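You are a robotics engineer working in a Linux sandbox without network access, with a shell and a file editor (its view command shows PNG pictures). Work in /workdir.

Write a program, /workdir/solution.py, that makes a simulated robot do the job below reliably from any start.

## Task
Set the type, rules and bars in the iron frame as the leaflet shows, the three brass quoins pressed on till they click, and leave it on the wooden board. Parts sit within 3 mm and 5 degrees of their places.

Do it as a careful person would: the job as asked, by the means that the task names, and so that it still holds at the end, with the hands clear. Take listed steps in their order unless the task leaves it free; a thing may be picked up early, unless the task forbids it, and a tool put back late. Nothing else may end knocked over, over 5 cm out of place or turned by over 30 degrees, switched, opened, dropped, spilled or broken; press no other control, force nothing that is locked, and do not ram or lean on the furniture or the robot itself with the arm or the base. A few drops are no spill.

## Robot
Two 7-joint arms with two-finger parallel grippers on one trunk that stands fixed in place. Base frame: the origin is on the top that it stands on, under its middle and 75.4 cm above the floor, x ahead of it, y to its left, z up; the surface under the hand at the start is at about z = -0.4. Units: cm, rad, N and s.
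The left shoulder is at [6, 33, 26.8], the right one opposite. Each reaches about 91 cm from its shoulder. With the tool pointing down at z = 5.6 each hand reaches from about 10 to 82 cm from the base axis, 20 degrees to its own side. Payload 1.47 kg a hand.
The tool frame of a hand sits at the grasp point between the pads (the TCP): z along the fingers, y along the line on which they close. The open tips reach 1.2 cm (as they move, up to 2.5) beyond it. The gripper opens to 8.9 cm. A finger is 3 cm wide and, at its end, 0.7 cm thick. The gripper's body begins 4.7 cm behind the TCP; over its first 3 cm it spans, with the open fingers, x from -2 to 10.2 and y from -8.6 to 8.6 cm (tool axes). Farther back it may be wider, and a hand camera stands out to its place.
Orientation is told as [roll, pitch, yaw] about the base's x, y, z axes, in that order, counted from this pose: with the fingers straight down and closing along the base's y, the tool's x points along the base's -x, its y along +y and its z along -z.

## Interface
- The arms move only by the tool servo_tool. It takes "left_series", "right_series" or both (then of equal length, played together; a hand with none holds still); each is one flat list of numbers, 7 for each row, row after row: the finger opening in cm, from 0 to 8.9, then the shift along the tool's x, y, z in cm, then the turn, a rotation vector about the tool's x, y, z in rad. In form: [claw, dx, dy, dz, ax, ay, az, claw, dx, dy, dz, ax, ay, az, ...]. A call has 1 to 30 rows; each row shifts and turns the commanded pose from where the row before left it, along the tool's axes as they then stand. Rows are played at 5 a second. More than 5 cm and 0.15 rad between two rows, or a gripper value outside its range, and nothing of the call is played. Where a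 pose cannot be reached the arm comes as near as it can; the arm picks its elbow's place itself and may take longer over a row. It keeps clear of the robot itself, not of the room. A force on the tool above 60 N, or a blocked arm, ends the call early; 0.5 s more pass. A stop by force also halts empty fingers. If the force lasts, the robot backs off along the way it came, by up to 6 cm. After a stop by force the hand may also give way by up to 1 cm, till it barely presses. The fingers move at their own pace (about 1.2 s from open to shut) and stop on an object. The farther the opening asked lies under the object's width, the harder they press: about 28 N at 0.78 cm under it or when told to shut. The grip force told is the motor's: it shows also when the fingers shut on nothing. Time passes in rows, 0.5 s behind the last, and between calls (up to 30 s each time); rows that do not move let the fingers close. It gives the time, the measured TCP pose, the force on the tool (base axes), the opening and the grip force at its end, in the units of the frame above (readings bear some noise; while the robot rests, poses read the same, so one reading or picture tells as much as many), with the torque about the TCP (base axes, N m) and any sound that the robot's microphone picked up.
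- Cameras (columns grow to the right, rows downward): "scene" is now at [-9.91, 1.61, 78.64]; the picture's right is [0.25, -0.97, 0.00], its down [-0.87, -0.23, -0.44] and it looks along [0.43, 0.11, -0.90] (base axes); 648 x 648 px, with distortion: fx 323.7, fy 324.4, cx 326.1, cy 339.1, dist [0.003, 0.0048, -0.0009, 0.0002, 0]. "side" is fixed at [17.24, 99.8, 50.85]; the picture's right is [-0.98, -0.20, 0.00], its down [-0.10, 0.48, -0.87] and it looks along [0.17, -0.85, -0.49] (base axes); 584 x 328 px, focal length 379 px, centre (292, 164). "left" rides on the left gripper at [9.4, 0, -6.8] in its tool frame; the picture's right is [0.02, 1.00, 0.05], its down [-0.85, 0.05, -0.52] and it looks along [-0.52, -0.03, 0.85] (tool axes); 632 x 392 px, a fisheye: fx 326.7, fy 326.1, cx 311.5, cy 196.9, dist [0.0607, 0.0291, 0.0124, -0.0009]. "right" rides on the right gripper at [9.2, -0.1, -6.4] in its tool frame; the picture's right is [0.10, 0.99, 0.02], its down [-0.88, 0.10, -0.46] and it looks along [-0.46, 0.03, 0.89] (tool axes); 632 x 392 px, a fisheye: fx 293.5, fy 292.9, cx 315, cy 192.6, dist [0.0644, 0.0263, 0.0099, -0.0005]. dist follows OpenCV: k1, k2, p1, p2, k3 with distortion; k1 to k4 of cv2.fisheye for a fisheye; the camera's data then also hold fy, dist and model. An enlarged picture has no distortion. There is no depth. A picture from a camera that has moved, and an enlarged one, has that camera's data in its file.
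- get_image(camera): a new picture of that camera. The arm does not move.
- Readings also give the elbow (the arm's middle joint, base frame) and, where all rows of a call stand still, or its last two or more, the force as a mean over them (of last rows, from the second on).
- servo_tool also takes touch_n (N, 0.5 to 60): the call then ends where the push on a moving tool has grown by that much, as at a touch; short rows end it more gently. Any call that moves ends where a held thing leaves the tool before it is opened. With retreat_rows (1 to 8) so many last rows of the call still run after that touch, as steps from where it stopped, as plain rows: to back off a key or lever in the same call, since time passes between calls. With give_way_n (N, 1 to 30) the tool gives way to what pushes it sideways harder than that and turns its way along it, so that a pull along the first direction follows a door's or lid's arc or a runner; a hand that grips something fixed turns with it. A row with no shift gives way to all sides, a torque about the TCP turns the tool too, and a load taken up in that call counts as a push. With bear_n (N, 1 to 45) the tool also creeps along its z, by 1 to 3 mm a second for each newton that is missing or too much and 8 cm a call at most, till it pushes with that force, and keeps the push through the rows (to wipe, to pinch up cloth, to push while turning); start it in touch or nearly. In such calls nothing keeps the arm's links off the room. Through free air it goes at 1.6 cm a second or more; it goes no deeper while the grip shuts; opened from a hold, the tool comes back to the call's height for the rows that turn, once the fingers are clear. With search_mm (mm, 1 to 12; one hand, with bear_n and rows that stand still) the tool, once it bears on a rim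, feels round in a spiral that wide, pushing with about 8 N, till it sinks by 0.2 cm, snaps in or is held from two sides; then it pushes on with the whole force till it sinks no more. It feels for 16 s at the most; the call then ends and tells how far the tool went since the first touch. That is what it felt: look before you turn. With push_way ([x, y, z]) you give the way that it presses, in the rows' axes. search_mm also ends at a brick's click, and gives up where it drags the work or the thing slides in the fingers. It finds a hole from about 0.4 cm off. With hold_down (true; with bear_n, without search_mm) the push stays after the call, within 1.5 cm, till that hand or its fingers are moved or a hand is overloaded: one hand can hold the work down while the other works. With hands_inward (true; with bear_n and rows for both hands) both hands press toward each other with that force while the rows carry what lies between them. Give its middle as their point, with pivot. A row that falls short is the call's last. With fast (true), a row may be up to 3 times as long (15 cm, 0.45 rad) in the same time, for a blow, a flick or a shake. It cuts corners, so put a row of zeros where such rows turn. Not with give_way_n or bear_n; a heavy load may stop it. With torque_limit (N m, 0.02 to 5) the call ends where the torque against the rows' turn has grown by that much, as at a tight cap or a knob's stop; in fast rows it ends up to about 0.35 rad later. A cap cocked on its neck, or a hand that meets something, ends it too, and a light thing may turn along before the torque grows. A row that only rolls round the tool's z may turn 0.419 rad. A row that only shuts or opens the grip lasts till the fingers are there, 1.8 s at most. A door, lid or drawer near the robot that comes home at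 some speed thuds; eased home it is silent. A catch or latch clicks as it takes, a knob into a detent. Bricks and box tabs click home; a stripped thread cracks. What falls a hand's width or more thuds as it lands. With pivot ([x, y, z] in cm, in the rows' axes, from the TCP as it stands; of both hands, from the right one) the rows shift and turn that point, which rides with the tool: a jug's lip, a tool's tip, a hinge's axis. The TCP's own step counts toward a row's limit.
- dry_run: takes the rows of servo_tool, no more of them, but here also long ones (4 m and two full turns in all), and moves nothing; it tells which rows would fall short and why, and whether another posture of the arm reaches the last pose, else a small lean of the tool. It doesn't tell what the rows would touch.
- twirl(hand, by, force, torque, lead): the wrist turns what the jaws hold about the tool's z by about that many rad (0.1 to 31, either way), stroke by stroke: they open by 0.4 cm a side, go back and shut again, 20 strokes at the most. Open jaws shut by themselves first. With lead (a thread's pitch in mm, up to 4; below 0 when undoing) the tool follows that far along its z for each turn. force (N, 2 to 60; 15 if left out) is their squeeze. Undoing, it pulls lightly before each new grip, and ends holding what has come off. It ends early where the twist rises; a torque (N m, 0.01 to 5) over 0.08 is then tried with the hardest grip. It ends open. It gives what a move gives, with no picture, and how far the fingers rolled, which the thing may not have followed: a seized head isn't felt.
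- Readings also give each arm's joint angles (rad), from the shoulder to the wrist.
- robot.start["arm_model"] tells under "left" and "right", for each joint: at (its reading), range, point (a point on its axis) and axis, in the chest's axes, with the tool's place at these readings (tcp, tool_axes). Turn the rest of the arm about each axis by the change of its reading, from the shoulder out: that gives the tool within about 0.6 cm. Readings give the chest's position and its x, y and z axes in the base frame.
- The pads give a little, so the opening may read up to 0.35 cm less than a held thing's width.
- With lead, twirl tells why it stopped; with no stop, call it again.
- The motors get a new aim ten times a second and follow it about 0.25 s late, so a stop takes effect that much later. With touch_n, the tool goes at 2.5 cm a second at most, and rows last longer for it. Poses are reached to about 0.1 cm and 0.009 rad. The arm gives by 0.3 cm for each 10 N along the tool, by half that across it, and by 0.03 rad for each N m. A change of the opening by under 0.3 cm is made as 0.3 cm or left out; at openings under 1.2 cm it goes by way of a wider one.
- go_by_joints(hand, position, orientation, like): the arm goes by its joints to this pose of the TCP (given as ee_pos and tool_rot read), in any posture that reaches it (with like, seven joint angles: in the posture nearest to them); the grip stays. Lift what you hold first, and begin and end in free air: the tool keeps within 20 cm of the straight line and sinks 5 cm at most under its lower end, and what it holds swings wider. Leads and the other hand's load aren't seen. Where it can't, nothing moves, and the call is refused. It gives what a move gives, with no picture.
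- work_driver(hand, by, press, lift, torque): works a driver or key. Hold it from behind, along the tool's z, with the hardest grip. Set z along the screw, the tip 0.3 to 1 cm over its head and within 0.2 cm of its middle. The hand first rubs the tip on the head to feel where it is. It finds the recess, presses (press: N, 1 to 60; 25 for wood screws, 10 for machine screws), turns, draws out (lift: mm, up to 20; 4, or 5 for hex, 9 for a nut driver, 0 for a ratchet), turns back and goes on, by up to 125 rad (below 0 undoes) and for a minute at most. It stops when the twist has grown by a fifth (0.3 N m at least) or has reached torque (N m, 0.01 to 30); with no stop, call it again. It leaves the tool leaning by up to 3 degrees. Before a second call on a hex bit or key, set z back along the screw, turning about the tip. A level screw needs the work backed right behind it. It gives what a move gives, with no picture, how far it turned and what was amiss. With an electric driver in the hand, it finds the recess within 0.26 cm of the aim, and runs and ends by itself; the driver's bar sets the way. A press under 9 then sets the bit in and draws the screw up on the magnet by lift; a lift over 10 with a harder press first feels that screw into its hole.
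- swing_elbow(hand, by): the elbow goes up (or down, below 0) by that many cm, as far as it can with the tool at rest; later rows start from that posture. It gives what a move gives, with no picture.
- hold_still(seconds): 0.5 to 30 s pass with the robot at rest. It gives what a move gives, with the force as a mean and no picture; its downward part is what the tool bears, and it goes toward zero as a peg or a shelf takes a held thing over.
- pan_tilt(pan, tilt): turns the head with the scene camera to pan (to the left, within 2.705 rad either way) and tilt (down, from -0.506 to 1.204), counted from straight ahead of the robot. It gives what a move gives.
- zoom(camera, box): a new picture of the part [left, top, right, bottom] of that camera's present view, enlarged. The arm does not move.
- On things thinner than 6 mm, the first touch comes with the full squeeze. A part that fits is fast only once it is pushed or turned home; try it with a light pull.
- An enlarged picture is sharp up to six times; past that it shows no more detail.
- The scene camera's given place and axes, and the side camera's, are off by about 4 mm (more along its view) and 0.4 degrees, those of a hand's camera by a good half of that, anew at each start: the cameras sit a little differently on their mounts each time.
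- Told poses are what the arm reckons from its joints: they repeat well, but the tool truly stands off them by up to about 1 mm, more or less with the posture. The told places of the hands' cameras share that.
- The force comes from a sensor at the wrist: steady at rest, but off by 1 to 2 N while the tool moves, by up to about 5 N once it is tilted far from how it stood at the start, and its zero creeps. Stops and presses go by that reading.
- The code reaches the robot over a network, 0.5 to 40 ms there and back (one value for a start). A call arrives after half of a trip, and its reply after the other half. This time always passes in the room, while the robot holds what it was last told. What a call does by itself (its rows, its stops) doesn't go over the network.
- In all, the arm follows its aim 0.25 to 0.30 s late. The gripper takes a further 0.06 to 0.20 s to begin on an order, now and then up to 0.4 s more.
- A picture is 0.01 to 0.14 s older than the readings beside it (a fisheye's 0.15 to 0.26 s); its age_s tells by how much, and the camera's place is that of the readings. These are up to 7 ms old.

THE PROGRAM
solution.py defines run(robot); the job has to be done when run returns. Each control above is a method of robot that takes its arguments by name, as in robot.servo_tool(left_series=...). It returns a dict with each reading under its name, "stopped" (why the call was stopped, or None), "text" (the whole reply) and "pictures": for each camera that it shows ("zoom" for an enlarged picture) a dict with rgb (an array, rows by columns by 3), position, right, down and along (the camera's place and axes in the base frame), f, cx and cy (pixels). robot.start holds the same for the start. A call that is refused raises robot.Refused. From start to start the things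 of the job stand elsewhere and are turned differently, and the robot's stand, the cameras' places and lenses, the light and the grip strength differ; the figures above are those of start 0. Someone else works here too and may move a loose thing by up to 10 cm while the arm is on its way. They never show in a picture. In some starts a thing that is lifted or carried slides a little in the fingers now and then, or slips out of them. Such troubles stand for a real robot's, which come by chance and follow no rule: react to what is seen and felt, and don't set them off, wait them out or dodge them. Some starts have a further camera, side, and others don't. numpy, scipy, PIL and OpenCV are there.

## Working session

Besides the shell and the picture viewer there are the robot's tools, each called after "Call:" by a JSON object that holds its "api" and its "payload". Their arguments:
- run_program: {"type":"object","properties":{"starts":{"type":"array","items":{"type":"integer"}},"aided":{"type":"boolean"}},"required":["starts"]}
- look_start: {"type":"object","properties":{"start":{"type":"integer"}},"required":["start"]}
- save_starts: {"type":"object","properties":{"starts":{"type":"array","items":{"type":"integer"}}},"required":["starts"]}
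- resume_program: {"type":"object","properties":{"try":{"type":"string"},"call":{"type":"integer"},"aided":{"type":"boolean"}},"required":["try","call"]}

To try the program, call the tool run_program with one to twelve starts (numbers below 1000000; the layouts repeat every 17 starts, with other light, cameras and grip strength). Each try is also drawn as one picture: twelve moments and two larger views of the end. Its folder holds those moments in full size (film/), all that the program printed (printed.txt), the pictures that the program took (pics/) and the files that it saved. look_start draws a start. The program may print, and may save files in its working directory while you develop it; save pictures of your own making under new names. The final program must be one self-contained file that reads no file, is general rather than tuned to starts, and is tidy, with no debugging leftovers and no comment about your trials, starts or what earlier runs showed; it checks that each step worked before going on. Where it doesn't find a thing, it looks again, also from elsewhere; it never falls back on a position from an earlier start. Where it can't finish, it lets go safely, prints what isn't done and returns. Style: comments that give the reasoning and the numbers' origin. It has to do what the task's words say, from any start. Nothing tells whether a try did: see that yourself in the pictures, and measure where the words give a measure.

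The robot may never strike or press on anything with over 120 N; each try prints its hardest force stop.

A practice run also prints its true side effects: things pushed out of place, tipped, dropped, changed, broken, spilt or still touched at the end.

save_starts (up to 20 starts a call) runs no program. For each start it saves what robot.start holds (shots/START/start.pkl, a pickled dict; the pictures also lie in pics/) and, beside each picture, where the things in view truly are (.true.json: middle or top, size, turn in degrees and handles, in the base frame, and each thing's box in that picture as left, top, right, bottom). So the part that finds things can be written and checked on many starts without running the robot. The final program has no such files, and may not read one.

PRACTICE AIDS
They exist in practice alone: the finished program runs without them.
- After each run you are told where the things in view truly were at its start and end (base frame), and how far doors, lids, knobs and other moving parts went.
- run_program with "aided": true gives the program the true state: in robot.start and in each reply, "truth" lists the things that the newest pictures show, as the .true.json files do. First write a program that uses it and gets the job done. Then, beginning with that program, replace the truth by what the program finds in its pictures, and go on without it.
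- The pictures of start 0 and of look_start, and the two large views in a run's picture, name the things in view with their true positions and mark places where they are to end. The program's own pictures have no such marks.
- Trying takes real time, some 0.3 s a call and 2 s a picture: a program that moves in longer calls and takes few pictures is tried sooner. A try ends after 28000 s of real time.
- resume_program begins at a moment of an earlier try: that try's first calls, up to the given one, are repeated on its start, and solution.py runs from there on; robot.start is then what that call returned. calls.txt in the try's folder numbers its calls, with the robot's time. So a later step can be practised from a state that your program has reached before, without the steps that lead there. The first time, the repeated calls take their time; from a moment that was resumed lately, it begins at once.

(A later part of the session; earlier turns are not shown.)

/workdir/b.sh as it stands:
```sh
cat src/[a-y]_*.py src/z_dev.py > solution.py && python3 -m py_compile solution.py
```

```bash
cd /workdir && ls runs | tail -12; cat runs/027_start172/log.txt | cut -c1-260 | head -60; cat br.py lg.py fv.py ed.py; tail -40 solution.py
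```

```text
023_start168
024_start153
025_start153
026_start172
026_start174
026_start175
026_start178
026_start180
026_start184
026_start186
026_start187
027_start172
#1 1775.6 R [34.54, -14.17, 8.44] [0, 0, -137] F [-1.2, 0.1, 0.3] w 1.36 15.2 J [0.7, -0.1, -0.1]   
#2 1777.2 R [34.54, -14.12, 7.79] [0, 0, -137] F [-1.0, 0.3, 0.9] w 1.36 14.6 J [0.7, -0.1, -0.1] {'touch_n': 3.5} ["stopped in row 5 (right hand): the force on the tool changed by as much as was asked; the commanded pose now lies on the row's line, as far alo
#3 1778.3 R [34.54, -14.12, 7.79] [0, 0, -137] F [-0.8, 0.1, 1.1] w 1.36 15.0 J [0.7, -0.1, -0.1]   
#4 get_image {'camera': 'scene'} 
#5 zoom {'camera': 'scene'} 
#6 zoom {'camera': 'right'} 
#7 1779.2 R [34.54, -14.17, 8.6] [0, 0, -137] F [-1.1, 0.2, 0.0] w 1.36 14.8 J [0.7, -0.1, -0.1]   
#8 1780.1 R [32.93, -14.59, 8.43] [0, 0, -137] F [-1.0, 0.4, 0.2] w 1.36 14.8 J [0.7, -0.1, -0.1]   
#9 1781.7 R [32.99, -14.59, 7.77] [0, 0, -137] F [-1.3, 0.6, 1.0] w 1.36 14.3 J [0.7, -0.1, -0.1] {'touch_n': 3.5} ["stopped in row 5 (right hand): the force on the tool changed by as much as was asked; the commanded pose now lies on the row's line, as far alo
#10 1782.4 R [32.93, -14.55, 8.41] [0, 0, -137] F [-1.0, 0.2, 0.0] w 1.36 14.4 J [0.7, -0.1, -0.1]   
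#11 1783.2 R [33.36, -14.43, 8.37] [0, 0, -137] F [-1.0, 0.4, -0.1] w 1.36 14.5 J [0.7, -0.1, -0.1]   
#12 1784.9 R [33.41, -14.37, 7.81] [0, 0, -137] F [-1.2, 0.4, 1.1] w 1.36 14.4 J [0.7, -0.1, -0.1] {'touch_n': 3.5} ["stopped in row 6 (right hand): the force on the tool changed by as much as was asked; the commanded pose now lies on the row's line, as far al
#13 1785.6 R [33.3, -14.54, 8.34] [0, 0, -137] F [-1.3, 0.4, 0.0] w 1.36 14.4 J [0.7, -0.1, -0.1]   
#14 1786.4 R [33.74, -14.41, 8.46] [0, 0, -137] F [-1.2, 0.3, 0.3] w 1.36 15.0 J [0.7, -0.1, -0.1]   
#15 1787.9 R [33.76, -14.38, 7.79] [0, 0, -137] F [-1.1, 0.0, 1.7] w 1.36 14.4 J [0.7, -0.1, -0.1] {'touch_n': 3.5} ["stopped in row 5 (right hand): the force on the tool changed by as much as was asked; the commanded pose now lies on the row's line, as far al
#16 1788.7 R [33.7, -14.41, 8.41] [0, 0, -137] F [-0.9, 0.4, 0.4] w 1.36 14.8 J [0.7, -0.1, -0.1]   
#17 1789.4 R [33.93, -14.3, 8.39] [0, 0, -137] F [-1.1, 0.4, 0.1] w 1.36 15.0 J [0.7, -0.1, -0.1]   
#18 1790.9 R [33.97, -14.28, 7.78] [0, 0, -137] F [-0.9, 0.4, 0.9] w 1.36 15.0 J [0.7, -0.1, -0.1] {'touch_n': 3.5} ["stopped in row 5 (right hand): the force on the tool changed by as much as was asked; the commanded pose now lies on the row's line, as far al
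#19 1791.7 R [33.9, -14.37, 8.44] [0, 0, -137] F [-1.1, 0.4, 0.2] w 1.36 14.0 J [0.7, -0.1, -0.1]   
#20 1792.6 R [35.08, -14.13, 8.37] [0, 0, -137] F [-1.2, 0.3, 0.1] w 1.36 14.9 J [0.6, -0.1, -0.2]   
#21 1794.2 R [35.11, -14.1, 7.79] [0, 0, -137] F [-0.9, 0.5, 0.9] w 1.36 13.8 J [0.6, -0.1, -0.2] {'touch_n': 3.5} ["stopped in row 5 (right hand): the force on the tool changed by as much as was asked; the commanded pose now lies on the row's line, as far alo
#22 1795.0 R [35.03, -14.0, 8.4] [0, 0, -137] F [-1.4, 0.8, -0.1] w 1.36 14.7 J [0.6, -0.1, -0.1]   
#23 1795.7 R [35.3, -14.0, 8.37] [0, 0, -137] F [-0.9, 0.1, 0.3] w 1.36 14.7 J [0.6, -0.1, -0.1]   
#24 1797.3 R [35.32, -13.99, 7.8] [0, 0, -137] F [-1.3, 0.0, 1.3] w 1.36 14.1 J [0.6, -0.1, -0.1] {'touch_n': 3.5} ["stopped in row 5 (right hand): the force on the tool changed by as much as was asked; the commanded pose now lies on the row's line, as far alo
#25 1798.1 R [35.27, -14.03, 8.4] [0, 0, -137] F [-1.3, 0.4, 0.0] w 1.36 15.1 J [0.6, -0.1, -0.1]   
#26 1799.0 R [35.71, -13.94, 8.41] [0, 0, -137] F [-1.1, 0.4, 0.4] w 1.36 14.8 J [0.6, -0.1, -0.2]   
#27 1800.6 R [35.74, -13.85, 7.8] [0, 0, -137] F [-0.9, -0.1, 1.2] w 1.36 14.7 J [0.6, -0.1, -0.2] {'touch_n': 3.5} ["stopped in row 6 (right hand): the force on the tool changed by as much as was asked; the commanded pose now lies on the row's line, as far al
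#28 1801.3 R [35.69, -13.98, 8.38] [0, 0, -137] F [-1.2, 0.3, 0.1] w 1.36 14.3 J [0.6, -0.1, -0.2]   
#29 1802.1 R [36.06, -13.87, 8.4] [0, 0, -137] F [-1.3, 0.1, 0.1] w 1.36 15.1 J [0.6, -0.1, -0.2]   
#30 1803.7 R [36.07, -13.83, 7.79] [0, 0, -137] F [-1.3, -0.2, 1.3] w 1.36 14.4 J [0.6, -0.1, -0.2] {'touch_n': 3.5} ["stopped in row 5 (right hand): the force on the tool changed by as much as was asked; the commanded pose now lies on the row's line, as far a
#31 1804.4 R [36.09, -13.83, 8.38] [0, 0, -137] F [-1.0, 0.0, 0.3] w 1.36 14.4 J [0.6, -0.1, -0.2]   
real 57 cpu 2
"""br.py RUN CALL 'code': build a resume test; state is the last one saved before CALL"""
import sys,pickle,os
from st import states
n,st=[s for s in states(sys.argv[1]) if s[0]<=int(sys.argv[2])][-1]
S=pickle.load(open('shots/0/start.pkl','rb'))
os.system('sh b.sh')
open('solution.py','a').write(f'''
_ST=_p.loads({pickle.dumps(st)!r}); _AM=_p.loads({pickle.dumps(S['arm_model'])!r})
def _ready(j):
    for k in('frame','board','level','head_error'): setattr(j,k,_ST[k])
    j.loose=[Part(*p) for p in _ST['loose']]; j.set=dict(zip(PLACES,[Part(*p) for p in _ST['set']]))
    j.fixtures=[Box(j.board @ make_pose((0, 16.5, 0), turn(-X * 0.25)), (-27, 0, -2), (27, 50, 45)),Box(np.eye(4), (-9, -3, 7), (7, 3, 30)), Box(np.eye(4), (-7, -5.5, -2), (5.5, 5.5, 9))]
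    for a,d in zip(j.arms,_ST['arms']): a.camera_error,a.level,a.wrist_sense,a.fixtures,a.claw=d['camera_error'],d['level'],d['wrist_sense'],j.fixtures,a.opening
    {sys.argv[3] if len(sys.argv)>3 else ''}
Job.get_ready=_ready
_run2=run
def run(robot):
    robot.start['arm_model']=_AM; robot.start['pictures']={{h:robot.get_image(camera=h)['pictures'][h] for h in SHOULDERS}}
    _run2(robot)
''')
print(n)
import sys,re
run='runs/'+sys.argv[1].replace('_','_start'); L=open(run+'/log.txt').read().split('\n')
a=sys.argv[2]; n=int(sys.argv[3]); pat=sys.argv[4] if len(sys.argv)>4 else '.'
i=[k for k,l in enumerate(L) if l.startswith('#'+a+' ' if a.isdigit() else '===== '+a)][0]
for l in L[i:i+n]:
    if 'dry_run' in l and 'short' not in l or not re.search(pat,l): continue
    l=re.sub(r" J \[.*?\]|\{'camera.*|\{'touch_n': 3.5\}|, |    |\d+\.\ds$",' ',l); l=re.sub(r'^(#\d+) [\d.]+ ',r'\1 ',l); l=re.sub(r"\['(.{40}).*'\]",r'\1',l); print(re.sub(' +',' ',l).replace('relocate ','')[:150])
"""fv.py RUN call[,call..] [k] [cols]: draw the fits of those picture calls"""
from vis import *
import sys,re,os
from mont import mont
def picmap(run):
    calls=[int(m.group(1)) for l in open(run+'/log.txt') for m in [re.match(r'#(\d+) (get_image|zoom) \{',l)] if m]
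    files=[f for f in sorted(glob.glob(run+'/pics/*.png'),key=lambda f:int(os.path.basename(f).split('_')[0])) if '/000_' not in f]
    return dict(zip(calls[::-1],files[::-1]))
def fits(run):
    o=[]
    with open(run+'/fits.pkl','rb') as f:
        try:
            while 1: o.append(pickle.load(f))
        except EOFError: pass
    return o
def blocks(f):
    return [Box(make_pose(m,a),-h,h) for a,m,h in f[7]]
def getview(run,c):
    v=View(load(picmap(run)[c])); F=[f for f in fits(run) if f[0]==c]
    if F: v.eye,v.axes=F[0][1:3]
    return v,F
def rundir(r): return glob.glob(f'/workdir/runs/{r}*')[0] if '_' not in r else '/workdir/runs/'+r.replace('_','_start')
if __name__=='__main__':
    k=float(sys.argv[3]) if len(sys.argv)>3 else 1; ims=[]
    for c in sys.argv[2].split(','):
        run=rundir(sys.argv[1]+('_'+c.split(':')[0] if ':' in c else '')); c=int(c.split(':')[-1])
        v,F=getview(run,abs(c)); ims.append(draw(v,[(f[3],f[5],f[6]) for f in F if c>0],k))
    mont(ims,'v/a.png',min(len(ims),int(sys.argv[4]) if len(sys.argv)>4 else 2))
import glob
def sub(f,a,b):
    f=glob.glob(f'/workdir/src/{f}_*.py')[0]
    s=open(f).read(); assert s.count(a)==1,(f,a,s.count(a)); open(f,'w').write(s.replace(a,b))
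def span(f,a,b,new):
    """replace from a up to (not including) b"""
    f=glob.glob(f'/workdir/src/{f}_*.py')[0]
    s=open(f).read(); assert s.count(a)==1,(f,a,s.count(a)); i=s.index(a); j=s.index(b,i) if b else len(s)
    open(f,'w').write(s[:i]+new+s[j:])
    _lg(s)
    if s.frame is not None and s.arms[1].level is not None:
        arm,views=s.look_around(s.frame[:3,3]); o=[]
        s.frame=refine(views,SHAPES['frame'],shifted(s.frame,Z*(arm.level-s.frame[2,3])),FLAT,s.contents(s.frame,.1),(.2,.15,.1))
        for place,part in s.set.items():
            if not part.shape.ink:
                w=s.frame@place.pose; p=refine(views,part.shape,s.frame@part.pose,ANY_HEIGHT,s.in_the_way(part,w)); o.append((inverse(s.frame)@p-place.pose)[:3,3].round(2).tolist())
        log('FINAL',len(s.set),o); _b.print('set',len(s.set)); arm.park()
Job.let_go=_let_go
_run=run
def run(robot):
    t=_t.time()
    try: _run(Spy(robot))
    except Exception: log(_tb.format_exc()); _b.print('CRASH',_tb.format_exc()[-400:])
    log('real',round(_t.time()-t),'cpu',round(_t.process_time()))

_ST=_p.loads(b'\x80\x04\x95g!\x00\x00\x00\x00\x00\x00}\x94(\x8c\x05frame\x94\x8c\x16numpy._core.multiarray\x94\x8c\x0c_reconstruct\x94\x93\x94\x8c\x05numpy\x94\x8c\x07ndarray\x94\x93\x94K\x00\x85\x94C\x01b\x94\x87\x94R\x94(K\x01K\x04K\x04\x86\x94h\x05\x8c\x05dtype\x94\x93\x94\x8c\x02f8\x94\x89\x88\x87\x94R\x94(K\x03\x8c\x01<\x94NNNJ\xff\xff\xff\xffJ\xff\xff\xff\xffK\x00t\x94b\x89C\x80\xcf\xa2\x93\xce\xd7\xa8\xcc?\xb3i\xc7x\x040\xef?\x00\x00\x00\x00\x00\x00\x00\x00\x1b\xcfp\xbbl\xe4>@\xb1i\xc7x\x040\xef\xbf\xd0\xa2\x93\xce\xd7\xa8\xcc?\x00\x00\x00\x00\x00\x00\x00\x00x\x84\xc8g)\xf4\x18\xc0\x00\x00\x00\x00\x00\x00\x00\x00\x00\x00\x00\x00\x00\x00\x00\x00\x00\x00\x00\x00\x00\x00\xf0?\xc00I\xf5 x\xed?\x00\x00\x00\x00\x00\x00\x00\x00\x00\x00\x00\x00\x00\x00\x00\x00\x00\x00\x00\x00\x00\x00\x00\x00\x00\x00\x00\x00\x00\x00\xf0?\x94t\x94b\x8c\x05board\x94h\x04h\x07K\x00\x85\x94h\t\x87\x94R\x94(K\x01K\x04K\x04\x86\x94h\x11\x89C\x80&\xdaD\xbb:)\xcc?dAU\x9eG7\xef?\x00\x00\x00\x00\x00\x00\x00\x00I,\xfbU\x85*@@dAU\x9eG7\xef\xbf(\xdaD\xbb:)\xcc?\x00\x00\x00\x00\x00\x00\x00\x00\x14\x82\xcb[\xccP\x1b\xc0\x00\x00\x00\x00\x00\x00\x00\x00\x00\x00\x00\x00\x00\x00\x00\x00\x00\x00\x00\x00\x00\x00\xf0?\xc00I\xf5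 x\xed?\x00\x00\x00\x00\x00\x00\x00\x00\x00\x00\x00\x00\x00\x00\x00\x00\x00\x00\x00\x00\x00\x00\x00\x00\x00\x00\x00\x00\x00\x00\xf0?\x94t\x94b\x8c\x05level\x94h\x02\x8c\x06scalar\x94\x93\x94h\x0e\x8c\x02f8\x94\x89\x88\x87\x94R\x94(K\x03h\x12NNNJ\xff\xff\xff\xffJ\xff\xff\xff\xffK\x00t\x94bC\x08\xc00I\xf5 x\xed?\x94\x86\x94R\x94\x8c\nhead_error\x94h\x04h\x07K\x00\x85\x94h\t\x87\x94R\x94(K\x01K\x03\x85\x94h\x11\x89C\x18\x00\xd4\x9c\x16\xd4\xb3\xde?0\x84\xa4\x95P\x85\xee?\x08KT6\xa1U\xd7\xbf\x94t\x94b\x8c\x05loose\x94]\x94\x8c\x05quoin\x94h\x04h\x07K\x00\x85\x94h\t\x87\x94R\x94(K\x01K\x04K\x04\x86\x94h\x11\x89C\x80\x00\x00\x00\x00\x00\x00\xf0?\x00\x00\x00\x00\x00\x00\x00\x00\x00\x00\x00\x00\x00\x00\x00\x00\x10\x00FK\xbe\xb5>@\x00\x00\x00\x00\x00\x00\x00\x00\x00\x00\x00\x00\x00\x00\xf0?\x00\x00\x00\x00\x00\x00\x00\x005\x9c\xf0\xe2Y\x8bA\xc0\x00\x00\x00\x00\x00\x00\x00\x00\x00\x00\x00\x00\x00\x00\x00\x00\x00\x00\x00\x00\x00\x00\xf0?\xc00I\xf5 x\xed?\x00\x00\x00\x00\x00\x00\x00\x00\x00\x00\x00\x00\x00\x00\x00\x00\x00\x00\x00\x00\x00\x00\x00\x00\x00\x00\x00\x00\x00\x00\xf0?\x94t\x94b\x86\x94a\x8c\x03set\x94]\x94(\x8c\x04rule\x94h\x04h\x07K\x00\x85\x94h\t\x87\x94R\x94(K\x01K\x04K\x04\x86\x94h\x11\x89C\x80L\xd29\x14\xf3\xff\xef?\x0f\xfe+U\xaf\xc1l\xbf\x00\x00\x00\x00\x00\x00\x00\x00\xe8\xdb\xd2\xe1\x81\x7f\xfa\xbf{\xfe+U\xaf\xc1l?M\xd29\x14\xf3\xff\xef?\x00\x00\x00\x00\x00\x00\x00\x00x?\xbf\x8f7s\x1a@\x00\x00\x00\x00\x00\x00\x00\x00\x00\x00\x00\x00\x00\x00\x00\x00\x00\x00\x00\x00\x00\x00\xf0?\x00\x00\x00\x00\x00\x00\xe0?\x00\x00\x00\x00\x00\x00\x00\x00\x00\x00\x00\x00\x00\x00\x00\x00\x00\x00\x00\x00\x00\x00\x00\x00\x00\x00\x00\x00\x00\x00\xf0?\x94t\x94b\x86\x94\x8c\x04star\x94h\x04h\x07K\x00\x85\x94h\t\x87\x94R\x94(K\x01K\x04K\x04\x86\x94h\x11\x89C\x80F\xac\x95\xc1\xed\xff\xef\xbf\x17\x9f3I\xc7\x15q?d@FU\xc70\xf8\xbb\xf0c\x8a}\xa1Z!\xc0\x7f\x9e3I\xc7\x15q\xbfK\xac\x95\xc1\xed\xff\xef\xbf\xbc\xffP\x18\xf3\x93\xf4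;\xf0\x8dq\x0e\xc7;\x10@ln\xb2Y\xd1\x88*<|\xae&\x95w\x17\x1a<\x00\x00\x00\x00\x00\x00\xf0?\x00\x00\x00\x00\x00\x00\xe0?\x00\x00\x00\x00\x00\x00\x00\x00\x00\x00\x00\x00\x00\x00\x00\x00\x00\x00\x00\x00\x00\x00\x00\x00\x00\x00\x00\x00\x00\x00\xf0?\x94t\x94b\x86\x94\x8c\x01N\x94h\x04h\x07K\x00\x85\x94h\t\x87\x94R\x94(K\x01K\x04K\x04\x86\x94h\x11\x89C\x80\x13D\xe9(\xb6\xff\xef\xbfO\xc7\xa3\xe9\x97/\x81?);h\xf9\x8c\xd4)<\xcbK\xcd\xb9\xef\x01\x17\xc0I\xc7\xa3\xe9\x97/\x81\xbf\x19D\xe9(\xb6\xff\xef\xbf\xe2,\xb8t\xbe\x127\xbc\x18E\x8d\x11\x15\x9a\x10@\x03\x81\xfe\x86<+g<\x08\x06\x06\x12[}j\xbc\xfd\xff\xff\xff\xff\xff\xef?\x00\x00\x00\x00\x00\x00\xe0?\x00\x00\x00\x00\x00\x00\x00\x00\x00\x00\x00\x00\x00\x00\x00\x00\x00\x00\x00\x00\x00\x00\x00\x00\x00\x00\x00\x00\x00\x00\xf0?\x94t\x94b\x86\x94\x8c\x01E\x94h\x04h\x07K\x00\x85\x94h\t\x87\x94R\x94(K\x01K\x04K\x04\x86\x94h\x11\x89C\x80\x9d\x8aI\xfe\xdf\xff\xef?q\x16\x8d\xc03\xa1v\xbf\x00\x00\x00\x00\x00\x00\x00\x00\x9c\\\x1b\xe0\xfcj\x08\xc0\xb2\x16\x8d\xc03\xa1v?\x9f\x8aI\xfe\xdf\xff\xef?\x00\x00\x00\x00\x00\x00\x00\x00\xc4\x1b`\x00v\xb6\x10@\x00\x00\x00\x00\x00\x00\x00\x00\x00\x00\x00\x00\x00\x00\x00\x00\x00\x00\x00\x00\x00\x00\xf0?\x00\x00\x00\x00\x00\x00\xe0?\x00\x00\x00\x00\x00\x00\x00\x00\x00\x00\x00\x00\x00\x00\x00\x00\x00\x00\x00\x00\x00\x00\x00\x00\x00\x00\x00\x00\x00\x00\xf0?\x94t\x94b\x86\x94\x8c\x01P\x94h\x04h\x07K\x00\x85\x94h\t\x87\x94R\x94(K\x01K\x04K\x04\x86\x94h\x11\x89C\x80\xa55\x9f\x83\xfe\xff\xef?^?\x9a\xfe\xd6\x80S\xbfR\x13\xe9\xefxP$<@O\xb0\t\x19\xd5\xd5\xbf\xf6<\x9a\xfe\xd6\x80S?\xa55\x9f\x83\xfe\xff\xef?^\x1d\x7f\xc1d*0<\xd0\xac\x95xV\xf3\x0f@\xb02\xd9\\\xa6h\xde\xbb\x06!\x82\xe5\x1cb\'\xbc\x01\x00\x00\x00\x00\x00\xf0?\x00\x00\x00\x00\x00\x00\xe0?\x00\x00\x00\x00\x00\x00\x00\x00\x00\x00\x00\x00\x00\x00\x00\x00\x00\x00\x00\x00\x00\x00\x00\x00\x00\x00\x00\x00\x00\x00\xf0?\x94t\x94b\x86\x94\x8c\x01O\x94h\x04h\x07K\x00\x85\x94h\t\x87\x94R\x94(K\x01K\x04K\x04\x86\x94h\x11\x89C\x80E\xad>\xee\x14\xfd\xef\xbf\x11w\x11\xbe\x83T\x9b\xbf\xd3\x04<X\xb1\x95\xf7\xbb\xf8\xd2\x94\r8\xf9\x05@ew\x11\xbe\x83T\x9b?B\xad>\xee\x14\xfd\xef\xbf\xe57VMh\xb7\x02<\xb0<\xd7f{x\x10@\xeb\x8a`\x9e\xcf\n\x82<\xa6\x9a3\xed\xaa\x80\x83\xbc\x00\x00\x00\x00\x00\x00\xf0?\x04\x00\x00\x00\x00\x00\xe0?\x00\x00\x00\x00\x00\x00\x00\x00\x00\x00\x00\x00\x00\x00\x00\x00\x00\x00\x00\x00\x00\x00\x00\x00\x00\x00\x00\x00\x00\x00\xf0?\x94t\x94b\x86\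x94hBh\x04h\x07K\x00\x85\x94h\t\x87\x94R\x94(K\x01K\x04K\x04\x86\x94h\x11\x89C\x80\x03\x85p\x90\xf7\xff\xef\xbf\xe6\x8b\xb1\x88J<g\xbf\xae\x13\xf7\x1ai\x1d\xf8\xbbRj\x0f;]\x1f\x15@B\x8c\xb1\x88J<g?\x03\x85p\x90\xf7\xff\xef\xbf\xa4\xe6)+\x1d\xfc\x19<\x88>\x91\x00\xcb\xcc\x10@\x023\xcf>\x00B4\xbc`}\xf03\xd0\xe6\x90<\x01\x00\x00\x00\x00\x00\xf0?\x02\x00\x00\x00\x00\x00\xe0?\x00\x00\x00\x00\x00\x00\x00\x00\x00\x00\x00\x00\x00\x00\x00\x00\x00\x00\x00\x00\x00\x00\x00\x00\x00\x00\x00\x00\x00\x00\xf0?\x94t\x94b\x86\x94h:h\x04h\x07K\x00\x85\x94h\t\x87\x94R\x94(K\x01K\x04K\x04\< truncated 5993 characters >0\x00\x00\x00\x00\x00\xf0?\x00\x00\x00\x00\x00\x00\x00\x00)\\\x8f\xc2\xf5(\x18\xc0\x00\x00\x00\x00\x00\x00\x00\x00\x00\x00\x00\x00\x00\x00\x00\x00\x00\x00\x00\x00\x00\x00\xf0?\x00\x00\x00\x00\x00\x00\xe0?\x00\x00\x00\x00\x00\x00\x00\x00\x00\x00\x00\x00\x00\x00\x00\x00\x00\x00\x00\x00\x00\x00\x00\x00\x00\x00\x00\x00\x00\x00\xf0?\x94t\x94b\x86\x94e\x8c\x04arms\x94]\x94(}\x94(\x8c\x05reply\x94}\x94(\x8c\x07stopped\x94N\x8c\x04text\x94Xx\x03\x00\x00clock: 1640.0\nleft_ee_pos: [30.4, 53.66, 25.94]\nleft_tool_rot: [0.002, 0.0, 2.269]\nleft_wrist_force: [-0.3, 0.1, 0.8]\nleft_mean force: [-1.02, 0.48, 0.83]\nleft_ft_torque: [0.0, -0.07, -0.01]\nleft_grip_width: 8.87\nleft_gripper_force: 0.1\nleft_joint angles: [0.26, -0.78, -0.742, 2.414, -0.503, 1.384, -1.087]\nleft_elbow: [-10.29, 41.0, 50.4]\nright_ee_pos: [30.43, -53.63, 26.01]\nright_tool_rot: [0.006, -0.002, -2.273]\nright_wrist_force: [-0.4, 0.2, 0.7]\nright_mean force: [-0.54, 0.02, 0.65]\nright_ft_torque: [-0.04, -0.1, 0.02]\nright_grip_width: 8.87\nright_gripper_force: 0.1\nright_joint angles: [-0.677, -0.543, -0.019, 2.449, -0.012, 1.23, -1.559]\nright_elbow: [-2.39, -26.41, 54.6]\nleft joints allow a turn about the tool\'s z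 of: [2.793, -5.934]\nchest position: [0.01, 0.01, 26.81]\nchest axes: [[1.0, 0.0001, 0.0], [-0.0001, 1.0, 0.0], [0.0, 0.0, 1.0]]\nhead pan, tilt: [-0.002, 1.148]\x94\x8c\x05clock\x94G@\x99\xa0\x00\x00\x00\x00\x00\x8c\x0bleft_ee_pos\x94]\x94(G@>ffffffG@J\xd4z\xe1G\xae\x14G@9\xf0\xa3\xd7\n=qe\x8c\rleft_tool_rot\x94]\x94(G?`bM\xd2\xf1\xa9\xfcG\x00\x00\x00\x00\x00\x00\x00\x00G@\x02&\xe9x\xd4\xfd\xf4e\x8c\x10left_wrist_force\x94]\x94(G\xbf\xd3333333G?\xb9\x99\x99\x99\x99\x99\x9aG?\xe9\x99\x99\x99\x99\x99\x9ae\x8c\x0fleft_mean force\x94]\x94(G\xbf\xf0Q\xeb\x85\x1e\xb8RG?\xde\xb8Q\xeb\x85\x1e\xb8G?\xea\x8f\\(\xf5\xc2\x8fe\x8c\x0eleft_ft_torque\x94]\x94(G\x00\x00\x00\x00\x00\x00\x00\x00G\xbf\xb1\xeb\x85\x1e\xb8Q\xecG\xbf\x84z\xe1G\xae\x14{e\x8c\x0fleft_grip_width\x94G@!\xbdp\xa3\xd7\n=\x8c\x12left_gripper_force\x94G?\xb9\x99\x99\x99\x99\x99\x9a\x8c\x11left_joint angles\x94]\x94(G?\xd0\xa3\xd7\n=p\xa4G\xbf\xe8\xf5\xc2\x8f\\(\xf6G\xbf\xe7\xbev\xc8\xb49XG@\x03O\xdf;dZ\x1dG\xbf\xe0\x18\x93t\xbcj\x7fG?\xf6$\xdd/\x1a\x9f\xbeG\xbf\xf1dZ\x1c\xac\x081e\x8c\nleft_elbow\x94]\x94(G\xc0$\x94z\xe1G\xae\x14G@D\x80\x00\x00\x00\x00\x00G@I333333e\x8c\x0cright_ee_pos\x94]\x94(G@>n\x14z\xe1G\xaeG\xc0J\xd0\xa3\xd7\n=qG@:\x02\x8f\\(\xf5\xc3e\x8c\x0eright_tool_rot\x94]\x94(G?x\x93t\xbcj~\xfaG\xbf`bM\xd2\xf1\xa9\xfcG\xc0\x02/\x1a\x9f\xbev\xc9e\x8c\x11right_wrist_force\x94]\x94(G\xbf\xd9\x99\x99\x99\x99\x99\x9aG?\xc9\x99\x99\x99\x99\x99\x9aG?\xe6ffffffe\x8c\x10right_mean force\x94]\x94(G\xbf\xe1G\xae\x14z\xe1HG?\x94z\xe1G\xae\x14{G?\xe4\xcc\xcc\xcc\xcc\xcc\xcde\x8c\x0fright_ft_torque\x94]\x94(G\xbf\xa4z\xe1G\xae\x14{G\xbf\xb9\x99\x99\x99\x99\x99\x9aG?\x94z\xe1G\xae\x14{e\x8c\x10right_grip_width\x94G@!\xbdp\xa3\xd7\n=\x8c\x13right_gripper_force\x94G?\xb9\x99\x99\x99\x99\x99\x9a\x8c\x12right_joint angles\x94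]\x94(G\xbf\xe5\xa9\xfb\xe7l\x8bDG\xbf\xe1`A\x897K\xc7G\xbf\x93t\xbcj~\xf9\xdbG@\x03\x97\x8dO\xdf;dG\xbf\x88\x93t\xbcj~\xfaG?\xf3\xae\x14z\xe1G\xaeG\xbf\xf8\xf1\xa9\xfb\xe7l\x8be\x8c\x0bright_elbow\x94]\x94(G\xc0\x03\x1e\xb8Q\xeb\x85\x1fG\xc0:h\xf5\xc2\x8f\\)G@KL\xcc\xcc\xcc\xcc\xcde\x8c.left joints allow a turn about the tool\'s z of\x94]\x94(G@\x06X\x10bM\xd2\xf2G\xc0\x17\xbcj~\xf9\xdb#e\x8c\x0echest position\x94]\x94(G?\x84z\xe1G\xae\x14{G?\x84z\xe1G\xae\x14{G@:\xcf\\(\xf5\xc2\x8fe\x8c\nchest axes\x94]\x94(]\x94(G?\xf0\x00\x00\x00\x00\x00\x00G?\x1a6\xe2\xeb\x1cC-G\x00\x00\x00\x00\x00\x00\x00\x00e]\x94(G\xbf\x1a6\xe2\xeb\x1cC-G?\xf0\x00\x00\x00\x00\x00\x00G\x00\x00\x00\x00\x00\x00\x00\x00e]\x94(G\x00\x00\x00\x00\x00\x00\x00\x00G\x00\x00\x00\x00\x00\x00\x00\x00G?\xf0\x00\x00\x00\x00\x00\x00ee\x8c\x0ehead pan, tilt\x94]\x94(G\xbf`bM\xd2\xf1\xa9\xfcG?\xf2^5?|\xed\x91eu\x8c\x03aim\x94h\x04h\x07K\x00\x85\x94h\t\x87\x94R\x94(K\x01K\x04K\x04\x86\x94h\x11\x89C\x80uw\xf3\xd3\r\x9a\xe4?#&)\xddm|\xe8\xbfq\xe7\xb8{\xb8\x1a>\xbf\xd2\xd9\xf4\xbe\xd4s>@\xdc0/\'n|\xe8\xbfN+\xd4\x95\r\x9a\xe4\xbf\x04\xb3{\xf7\xe9K9\xbf\x06\nn\xe8q\xd0J@\x13\xc9\xa3A\xbdP\x99\xbeM\xd2\xb4\x03*\xa9C?\xa7\xfb\\\x9f\xff\xff\xef\xbf\x08\xac\x1cZd\xfb9@\x00\x00\x00\x00\x00\x00\x00\x00\x00\x00\x00\x00\x00\x00\x00\x00\x00\x00\x00\x00\x00\x00\x00\x00\x00\x00\x00\x00\x00\x00\xf0?\x94t\x94b\x8c\x04claw\x94G@!\xcc\xcc\xcc\xcc\xcc\xcd\x8c\x06clicks\x94K\x00\x8c\x0bwrist_sense\x94h\x1fh"C\x08\x00\x00\x00\x00\x00\x00\xf0?\x94\x86\x94R\x94\x8c\x0ccamera_error\x94h\x04h\x07K\x00\x85\x94h\t\x87\x94R\x94(K\x01K\x06\x85\x94h\x11\x89C0\xaa\x01g\x1d\xf3\xa8\xa9?\xcci\x1d\x83\xf2g\xb6\xbf\xdbxN&\xcf\xb7\xa3?G\x99y\x81oPL?\xbaM\x91\xe1l\x8cn?"\xe5q\x7f0\xbcH?\x94t\x94bh\x1dh\x1fh"C\x08\xac\x82\x01\x14\xa6c\xe7?\x94\x86\x94R\x94u}\x94(h\xcf}\x94(\x8c\x07stopped\x94N\x8c\x04text\x94X#\x03\x00\x00clock: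 1770.2\nleft_ee_pos: [30.44, 53.64, 25.94]\nleft_tool_rot: [0.002, 0.0, 2.269]\nleft_wrist_force: [-0.2, -0.1, 0.7]\nleft_ft_torque: [0.02, -0.05, -0.02]\nleft_grip_width: 8.87\nleft_gripper_force: 0.0\nleft_joint angles: [0.26, -0.778, -0.74, 2.414, -0.503, 1.384, -1.087]\nleft_elbow: [-10.29, 41.0, 50.4]\nright_ee_pos: [25.73, -10.62, 10.14]\nright_tool_rot: [0.0, -0.005, -2.388]\nright_wrist_force: [-1.1, 0.1, 0.8]\nright_ft_torque: [-0.04, -0.2, 0.02]\nright_grip_width: 0.0\nright_gripper_force: 17.2\nright_joint angles: [0.756, -0.372, 0.101, 2.808, 0.056, 0.709, 0.052]\nright_elbow: [1.42, -36.61, 56.0]\nright joints allow a turn about the tool\'s z of: [3.84, -4.014]\nchest position: [0.01, 0.01, 26.81]\nchest axes: [[1.0, 0.0, 0.0], [0.0, 1.0, 0.0], [0.0, 0.0, 1.0]]\nhead pan, tilt: [-0.002, 1.148]\x94\x8c\x05clock\x94G@\x9b\xa8\xcc\xcc\xcc\xcc\xcd\x8c\x0bleft_ee_pos\x94]\x94(G@>p\xa3\xd7\n=qG@J\xd1\xeb\x85\x1e\xb8RG@9\xf0\xa3\xd7\n=qe\x8c\rleft_tool_rot\x94]\x94(G?`bM\xd2\xf1\xa9\xfcG\x00\x00\x00\x00\x00\x00\x00\x00G@\x02&\xe9x\xd4\xfd\xf4e\x8c\x10left_wrist_force\x94]\x94(G\xbf\xc9\x99\x99\x99\x99\x99\x9aG\xbf\xb9\x99\x99\x99\x99\x99\x9aG?\xe6ffffffe\x8c\x0eleft_ft_torque\x94]\x94(G?\x94z\xe1G\xae\x14{G\xbf\xa9\x99\x99\x99\x99\x99\x9aG\xbf\x94z\xe1G\xae\x14{e\x8c\x0fleft_grip_width\x94G@!\xbdp\xa3\xd7\n=\x8c\x12left_gripper_force\x94G\x00\x00\x00\x00\x00\x00\x00\x00\x8c\x11left_joint angles\x94]\x94(G?\xd0\xa3\xd7\n=p\xa4G\xbf\xe8\xe5`A\x897LG\xbf\xe7\xae\x14z\xe1G\xaeG@\x03O\xdf;dZ\x1dG\xbf\xe0\x18\x93t\xbcj\x7fG?\xf6$\xdd/\x1a\x9f\xbeG\xbf\xf1dZ\x1c\xac\x081e\x8c\nleft_elbow\x94]\x94(G\xc0$\x94z\xe1G\xae\x14G@D\x80\x00\x00\x00\x00\x00G@I333333e\x8c\x0cright_ee_pos\x94]\x94(G@9\xba\xe1G\xae\x14{G\xc0%=p\xa3\xd7\n=G@$G\xae\x14z\xe1He\x8c\x0eright_tool_rot\x94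]\x94(G\x00\x00\x00\x00\x00\x00\x00\x00G\xbftz\xe1G\xae\x14{G\xc0\x03\x1a\x9f\xbev\xc8\xb4e\x8c\x11right_wrist_force\x94]\x94(G\xbf\xf1\x99\x99\x99\x99\x99\x9aG?\xb9\x99\x99\x99\x99\x99\x9aG?\xe9\x99\x99\x99\x99\x99\x9ae\x8c\x0fright_ft_torque\x94]\x94(G\xbf\xa4z\xe1G\xae\x14{G\xbf\xc9\x99\x99\x99\x99\x99\x9aG?\x94z\xe1G\xae\x14{e\x8c\x10right_grip_width\x94G\x00\x00\x00\x00\x00\x00\x00\x00\x8c\x13right_gripper_force\x94G@1333333\x8c\x12right_joint angles\x94]\x94(G?\xe81&\xe9x\xd4\xfeG\xbf\xd7\xce\xd9\x16\x87+\x02G?\xb9\xdb"\xd0\xe5`BG@\x06v\xc8\xb49X\x10G?\xac\xac\x081&\xe9yG?\xe6\xb0 \xc4\x9b\xa5\xe3G?\xaa\x9f\xbev\xc8\xb49e\x8c\x0bright_elbow\x94]\x94(G?\xf6\xb8Q\xeb\x85\x1e\xb8G\xc0BN\x14z\xe1G\xaeG@L\x00\x00\x00\x00\x00\x00e\x8c/right joints allow a turn about the tool\'s z of\x94]\x94(G@\x0e\xb8Q\xeb\x85\x1e\xb8G\xc0\x10\x0eV\x04\x18\x93ue\x8c\x0echest position\x94]\x94(G?\x84z\xe1G\xae\x14{G?\x84z\xe1G\xae\x14{G@:\xcf\\(\xf5\xc2\x8fe\x8c\nchest axes\x94]\x94(]\x94(G?\xf0\x00\x00\x00\x00\x00\x00G\x00\x00\x00\x00\x00\x00\x00\x00G\x00\x00\x00\x00\x00\x00\x00\x00e]\x94(G\x00\x00\x00\x00\x00\x00\x00\x00G?\xf0\x00\x00\x00\x00\x00\x00G\x00\x00\x00\x00\x00\x00\x00\x00e]\x94(G\x00\x00\x00\x00\x00\x00\x00\x00G\x00\x00\x00\x00\x00\x00\x00\x00G?\xf0\x00\x00\x00\x00\x00\x00ee\x8c\x0ehead pan, tilt\x94]\x94(G\xbf`bM\xd2\xf1\xa9\xfcG?\xf2^5?|\xed\x91euj\x00\x01\x00\x00h\x04h\x07K\x00\x85\x94h\t\x87\x94R\x94(K\x01K\x04K\x04\x86\x94h\x11\x89C\x80(\xc7\xb2\xb7v\\\xe7?("Q-t\xde\xe5?^\xee\xe2\x00\xd0{^\xbf\xb4@\x14[\xfe\xbb9@\xb5V\xef\x82o\xde\xe5?\x13S\x94\xb0{\\\xe7\xbf\x94\xb4\xf0\xb0\xec\x91\\\xbf\x1e%@\xa4\xe7F%\xc0\xbcH.Y\xbb\xe3d\xbf7\xab<\xd4\xdf\'\xb9>\x9b\xaf\x7f.\xf9\xff\xef\xbf4\xb7m\xf0\x93M$@\x00\x00\x00\x00\x00\x00\x00\x00\x00\x00\x00\x00\x00\x00\x00\x00\x00\x00\x00\x00\x00\x00\x00\x00\x00\x00\x00\x00\x00\x00\xf0?\x94t\x94bj\x07\x01\x00\x00G\x00\x00\x00\x00\x00\x00\x00\x00j\x08\x01\x00\x00K\x02j\t\x01\x00\x00h\x1fh"C\x08\x00\x00\x00\x00\x00\x00\xf0\xbf\x94\x86\x94R\x94j\r\x01\x00\x00h\x04h\x07K\x00\x85\x94h\t\x87\x94R\x94(K\x01K\x06\x85\x94h\x11\x89C0\xfcjJ\r\xf3%\xc7?\x89\x1d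)\xd3[\xdf\xc0?Q\x98\x84Z@y\xe4\xbf@\xd4\xea\x8b\xb15V?\x0bVf\xfb_et?\xd9\xba\x90\x04@\x89o?\x94t\x94bh\x1dh&ueu.'); _AM=_p.loads(b'\x80\x04\x95\xad\x06\x00\x00\x00\x00\x00\x00}\x94(\x8c\x04left\x94}\x94(\x8c\x02at\x94]\x94(G\xbf\xf0\x9c\xe0u\xf6\xfd"G\xbf\xd0nm\x9b\xe4\xcduG?\xe6\x16\xc6\x15"\xa6\xf4G@\x01py\xe5\x9f+\xaaG?\xc6\xa1a\xe4\xf7e\xfeG?\xf2\xab\xbe\xca\xab\x8a]G@\x05\xa6\x85\xdbv\xb3\xbce\x8c\x05range\x94]\x94(]\x94(G\xc0\x08oD\x91)\x88\x90G@\x08oD\x91)\x88\x90e]\x94(G\xc0\x002V\xff\xc1\x15\xdfG@\x00y\xd5\xe4\xa3\x83\'e]\x94(G\xc0\x08oD\x91)\x88\x90G@\x08oD\x91)\x88\x90e]\x94(G\xbf\xaa\xce\xee\x0f<\xb3\xe5G@\tE\xbc\x01\xa3n/e]\x94(G\xc0\x08oD\x91)\x88\x90G@\x08oD\x91)\x88\x90e]\x94(G\xbf\xfa\x87i\xec,\xe4eG@\x08\xda\x80If{_e]\x94(G\xc0\x08oD\x91)\x88\x90G@\x08oD\x91)\x88\x90ee\x8c\x05point\x94]\x94(]\x94(G@\x18\x00\x00\x00\x00\x00\x00G@@\x80\x00\x00\x00\x00\x00G\x00\x00\x00\x00\x00\x00\x00\x00e]\x94(G@\x18\x00\x00\x00\x00\x00\x00G@@\x80\x00\x00\x00\x00\x00G\x00\x00\x00\x00\x00\x00\x00\x00e]\x94(G@\x01\xc2\x8f\\(\xf5\xc3G@:\x97\n=p\xa3\xd7G@<W\n=p\xa3\xd7e]\x94(G@\x1c\\(\xf5\xc2\x8f\\G@<E\x1e\xb8Q\xeb\x85G@=^\xb8Q\xeb\x85\x1fe]\x94(G@Cy\x99\x99\x99\x99\x9aG@D\xc6fffffG@6\xee\x14z\xe1G\xaee]\x94(G@Cy\x99\x99\x99\x99\x9aG@D\xc6fffffG@6\xee\x14z\xe1G\xaee]\x94(G@F\xec\xcc\xcc\xcc\xcc\xcdG@F`\x00\x00\x00\x00\x00G@*u\xc2\x8f\\(\xf6ee\x8c\x04axis\x94]\x94(]\x94(G\x00\x00\x00\x00\x00\x00\x00\x00G\x00\x00\x00\x00\x00\x00\x00\x00G\xbf\xf0\x00\x00\x00\x00\x00\x00e]\x94(G\xbf\xeb\x91hr\xb0 \xc5G?\xe0?\x14\x12\x05\xbc\x02G\x00\x00\x00\x00\x00\x00\x00\x00e]\x94(G?\xc0\x7f\xcb\x92:)\xc7G?\xcc\x01\xa3n.\xb1\xc4G\xbf\xee\xf3Mj\x16\x1eOe]\x94(G\xbf\xd6\x82@\xb7\x804nG?\xed\x81\xd7\xdb\xf4\x87\xfdG?\xc4\xb2\x95\xe9\xe1\xb0\x8ae]\x94(G\xbf\xea\xb1\xc42\xcaW\xa8G\xbf\xd8\xc6?\x14\x12\x05\xbcG?\xd9#\xa2\x9cw\x9ake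]\x94(G\xbf\xda\xf0\x06\x8d\xb8\xba\xc7G?\xed\x06\xf6\x94Fs\x82G\x00\x00\x00\x00\x00\x00\x00\x00e]\x94(G\xbf\x1a6\xe2\xeb\x1cC-G\x00\x00\x00\x00\x00\x00\x00\x00G?\xf0\x00\x00\x00\x00\x00\x00ee\x8c\x06slides\x94]\x94(\x89\x89\x89\x89\x89\x89\x89e\x8c\x03tcp\x94]\x94(G@F\xec\xcc\xcc\xcc\xcc\xcdG@F`\x00\x00\x00\x00\x00G\xbf\xfc\x00\x00\x00\x00\x00\x00e\x8c\ttool_axes\x94]\x94(]\x94(G\xbf\xf0\x00\x00\x00\x00\x00\x00G?J6\xe2\xeb\x1cC-G\xbf\x1a6\xe2\xeb\x1cC-e]\x94(G?J6\xe2\xeb\x1cC-G?\xf0\x00\x00\x00\x00\x00\x00G\x00\x00\x00\x00\x00\x00\x00\x00e]\x94(G?\x1a6\xe2\xeb\x1cC-G\x00\x00\x00\x00\x00\x00\x00\x00G\xbf\xf0\x00\x00\x00\x00\x00\x00eeu\x8c\x05right\x94}\x94(h\x03]\x94(G?\xdf\xc1\xbd\xa5\x11\x9c\xe0G?\xb5\xe4\xa3\x83\'gMG?\xc4=\x9a\x95B\x1c\x04G?\xfa[\xd5\x12\xeck\xcfG\xbf\x8c=\xeex\x18?\x92G?\xf6\x8a\x91Sy\xfa\x98G\xc0\x03\xe0\xee\x8d\x10\xf5\x1beh\x05]\x94(]\x94(G\xc0\x08oD\x91)\x88\x90G@\x08oD\x91)\x88\x90e]\x94(G\xc0\x002V\xff\xc1\x15\xdfG@\x00y\xd5\xe4\xa3\x83\'e]\x94(G\xc0\x08oD\x91)\x88\x90G@\x08oD\x91)\x88\x90e]\x94(G\xbf\xaa\xce\xee\x0f<\xb3\xe5G@\tE\xbc\x01\xa3n/e]\x94(G\xc0\x08oD\x91)\x88\x90G@\x08oD\x91)\x88\x90e]\x94(G\xbf\xfa\x87i\xec,\xe4eG@\x08\xda\x80If{_e]\x94(G\xc0\x08oD\x91)\x88\x90G@\x08oD\x91)\x88\x90eeh\x0e]\x94(]\x94(G@\x18\x00\x00\x00\x00\x00\x00G\xc0@\x80\x00\x00\x00\x00\x00G\x00\x00\x00\x00\x00\x00\x00\x00e]\x94(G@\x18\x00\x00\x00\x00\x00\x00G\xc0@\x80\x00\x00\x00\x00\x00G\x00\x00\x00\x00\x00\x00\x00\x00e]\x94(G@ ffffffG\xc0?\xcf\\(\xf5\xc2\x8fG@=333333e]\x94(G@(\xb333333G\xc0<\x9e\xb8Q\xeb\x85\x1fG@<\xc0\x00\x00\x00\x00\x00e]\x94(G@D\x18Q\xeb\x85\x1e\xb8G\xc0\x1dQ\xeb\x85\x1e\xb8RG@>\xe8\xf5\xc2\x8f\\)e]\x94(G@D\x18Q\xeb\x85\x1e\xb8G\xc0\x1dQ\xeb\x85\x1e\xb8RG@>\xe8\xf5\xc2\x8f\\)e]\x94(G@G\x1c(\xf5\xc2\x8f\\G\xc0\x05\x85\x1e\xb8Q\xeb\x85G@55\xc2\x8f\\(\xf6eeh\x17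]\x94(]\x94(G\x00\x00\x00\x00\x00\x00\x00\x00G\x00\x00\x00\x00\x00\x00\x00\x00G?\xf0\x00\x00\x00\x00\x00\x00e]\x94(G\xbf\xdev\xc8\xb49X\x10G?\xec$\x0bx\x03F\xdcG\x00\x00\x00\x00\x00\x00\x00\x00e]\x94(G?\xb3@N\xa4\xa8\xc1UG?\xa4\xd6\xa1a\xe4\xf7fG?\xef\xe1\xb0\x89\xa0\'Re]\x94(G\xbf\xe3u\x8e!\x96R\xbdG?\xe9e\xfd\x8a\xda\xb9\xf5G?\x8b\xa5\xe3S\xf7\xce\xd9e]\x94(G?\xe9\x07\xc8K]\xccdG?\xe3C\x95\x81\x06$\xddG\xbf\xc4\x87\xfc\xb9#\xa2\x9ce]\x94(G\xbf\xe3\x84M\x01:\x92\xa3G?\xe9\\(\xf5\xc2\x8f\\G\xbf\x1a6\xe2\xeb\x1cC-e]\x94(G?J6\xe2\xeb\x1cC-G?:6\xe2\xeb\x1cC-G\xbf\xf0\x00\x00\x00\x00\x00\x00eeh ]\x94(\x89\x89\x89\x89\x89\x89\x89eh"]\x94(G@G\x1dp\xa3\xd7\n=G\xc0\x05p\xa3\xd7\n=qG@\x18\xeb\x85\x1e\xb8Q\xeceh$]\x94(]\x94(G\xbf\xf0\x00\x00\x00\x00\x00\x00G?J6\xe2\xeb\x1cC-G\xbfJ6\xe2\xeb\x1cC-e]\x94(G?J6\xe2\xeb\x1cC-G?\xf0\x00\x00\x00\x00\x00\x00G?:6\xe2\xeb\x1cC-e]\x94(G?J6\xe2\xeb\x1cC-G?:6\xe2\xeb\x1cC-G\xbf\xf0\x00\x00\x00\x00\x00\x00eeuu.')
def _ready(j):
    for k in('frame','board','level','head_error'): setattr(j,k,_ST[k])
    j.loose=[Part(*p) for p in _ST['loose']]; j.set=dict(zip(PLACES,[Part(*p) for p in _ST['set']]))
    j.fixtures=[Box(j.board @ make_pose((0, 16.5, 0), turn(-X * 0.25)), (-27, 0, -2), (27, 50, 45)),Box(np.eye(4), (-9, -3, 7), (7, 3, 30)), Box(np.eye(4), (-7, -5.5, -2), (5.5, 5.5, 9))]
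    for a,d in zip(j.arms,_ST['arms']): a.camera_error,a.level,a.wrist_sense,a.fixtures,a.claw=d['camera_error'],d['level'],d['wrist_sense'],j.fixtures,a.opening
    
Job.get_ready=_ready
_run2=run
def run(robot):
    robot.start['arm_model']=_AM; robot.start['pictures']={h:robot.get_image(camera=h)['pictures'][h] for h in SHOULDERS}
    _run2(robot)
def _run(robot):
    j=Job(robot); j.get_ready(); arm=j.arms[1]; arm.claw=.56; top=arm.pose; F=j.frame[:3,:3]; seat=5.88
    def probe(x,y,n=TOUCH):
        p=shifted(top,F@(x,y,0)); arm.move(p,step=1); arm.move(shifted(p,-2.1*Z),step=.2,touch_n=n); return round(arm.pose[2,3]-seat,2)
    def shot(name):
        h=View(robot.get_image(camera='scene')['pictures']['scene']); c=h.project(arm.pose[:3,3]-3*Z)
        a=robot.zoom(camera='scene',box=[*(c-25),*(c+25)])['pictures']['zoom']['rgb']; b=arm.look([240,130,380,270]).picture['rgb']
        cv2.imwrite(name,np.hstack([cv2.resize(x,(500,500)) for x in (a,b)])[...,::-1])
    _b.print(probe(0,0),arm.reply['right_ft_torque']); arm.move(rest=3); shot('probe.png'); arm.rise(.8)
    o=[]
    for y in (-1.6,-1.2,-.8,-.6,.6,.8,1.2,1.6): o.append(probe(0,y)); arm.move(shifted(top,F@(0,y,0)),step=1)
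    _b.print(*o)
```

```bash
cd /workdir && sh b.sh; python3 lg.py 026_172 975 48 | cut -c1-130
```

```text
#975 get_image 
 INHAND quoin 0.04 0 0.59
 frame (30.89 -6.24 0.92 y-77.1 t0) 0.69 d0.04 
 frame (30.89 -6.24 0.92 y-77.1 t0) 0.69 d0.04 
#976 R [25.65 -10.76 8.92] [0 0 -137] F [-0.9 0.2 0.6] w 1.36 14.7 
#977 R [25.69 -10.7 7.79] [0 0 -137] F [-0.9 0.3 0.1] w 1.36 14.8 
#978 R [25.68 -10.68 6.02] [0 0 -137] F [-1.5 -0.1 1.1] w 1.36 13.9 ["stopped in row 11 (right hand): the force on the tool change
 QUOIN [0. 0. 0.] 0.14
#979 R [25.68 -10.68 6.01] [0 0 -137] F [-1.0 0.0 0.6] w 2.0 0.0 
#980 R [25.66 -10.7 9.5] [0 0 -137] F [-1.3 0.4 0.6] w 2.0 0.1 
#981 R [25.65 -10.71 8.1] [0 0 -137] F [-0.9 0.4 0.6] w 0.0 17.1 
#982 R [25.67 -10.7 8.12] [0 0 -137] F [-1.1 0.3 0.9] w 0.0 17.5 
#983 R [25.7 -10.71 7.11] [0 0 -137] F [-0.9 -0.1 1.6] w 0.0 17.1 ["stopped in row 9 (right hand): the force on the tool changed b
 PRESS 0.16
#984 R [25.71 -10.69 7.11] [0 0 -137] F [-2.1 -1.3 6.2] w 0.0 15.1 
#985 R [25.72 -10.68 7.1] [0 0 -137] F [-3.5 -2.6 13.0] w 0.0 15.3 
#986 R [25.74 -10.69 7.1] [0 1 -137] F [-5.0 -2.5 17.6] w 0.0 15.0 
#987 R [25.68 -10.67 7.09] [0 1 -137] F [-2.8 -4.2 21.6] w 0.0 14.3 
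#988 R [25.7 -10.71 7.08] [0 1 -137] F [-4.6 -3.1 27.8] w 0.0 15.1 
#989 R [25.65 -10.7 7.07] [0 1 -137] F [-2.7 -2.8 30.8] w 0.0 14.8 
#990 R [25.67 -10.72 7.07] [0 1 -137] F [-3.9 -3.0 35.0] w 0.0 14.8 
#991 R [25.63 -10.75 6.99] [0 1 -137] F [-1.4 -3.1 37.7] w 0.0 15.1 ['heard: snap'] 
#992 R [25.78 -10.7 7.1] [0 0 -137] F [-1.2 0.5 0.3] w 0.0 16.8 
#993 R [25.79 -10.59 8.18] [0 0 -137] F [-1.2 0.1 0.7] w 0.0 16.5 
#994 R [25.73 -10.62 10.14] [0 0 -137] F [-1.1 0.1 0.8] w 0.0 17.2 
===== quoin 0
 choose_grasp right h180 tilt0 w1.4 o2.56 (30.71 -35.09 0.92 y0.0 t0) 
#997 R [30.77 -35.05 11.42] [0 0 -180] F [-1.4 0.2 0.5] w 2.61 0.0 
#998 get_image 
 quoin (30.77 -35.09 0.92 y0.0 t0) 0.67 d0.06 
 choose_grasp right h180 tilt0 w1.4 o2.56 (30.77 -35.09 0.92 y0.0 t0) 
#999 R [30.78 -35.04 8.38] [0 0 -180] F [-0.7 0.4 1.0] w 2.61 0.1 
#1000 get_image 
 quoin (30.76 -35.09 0.92 y0.0 t0) 0.68 d0.01 
 choose_grasp right h180 tilt0 w1.4 o2.56 (30.76 -35.09 0.92 y0.0 t0) 
#1001 R [30.86 -35.08 5.37] [0 0 -180] F [-1.3 0.2 0.4] w 2.61 0.0 
#1002 R [30.87 -35.08 5.38] [0 0 -180] F [-1.0 0.4 0.9] w 1.36 13.8 
#1003 R [34.51 -14.27 9.32] [0 0 -137] F [-0.8 0.2 0.0] w 1.36 14.5 
#1004 get_image 
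 INHAND quoin -0.04 0 0.63
 frame (30.94 -6.21 0.92 y-77.3 t0) 0.58 d0.05 
 frame (30.94 -6.21 0.92 y-77.3 t0) 0.58 d0.05 
#1005 R [34.53 -14.26 8.86] [0 0 -137] F [-1.1 0.3 0.4] w 1.36 14.4 
#1006 R [34.51 -14.27 7.75] [0 0 -137] F [-1.0 0.1 0.4] w 1.36 14.5 
#1007 R [34.56 -14.15 7.08] [0 0 -137] F [-0.9 0.1 1.5] w 1.36 14.6 ["stopped in row 6 (right hand): the force on the tool changed
 QUOIN [0. 0. 0.] 1.2
```

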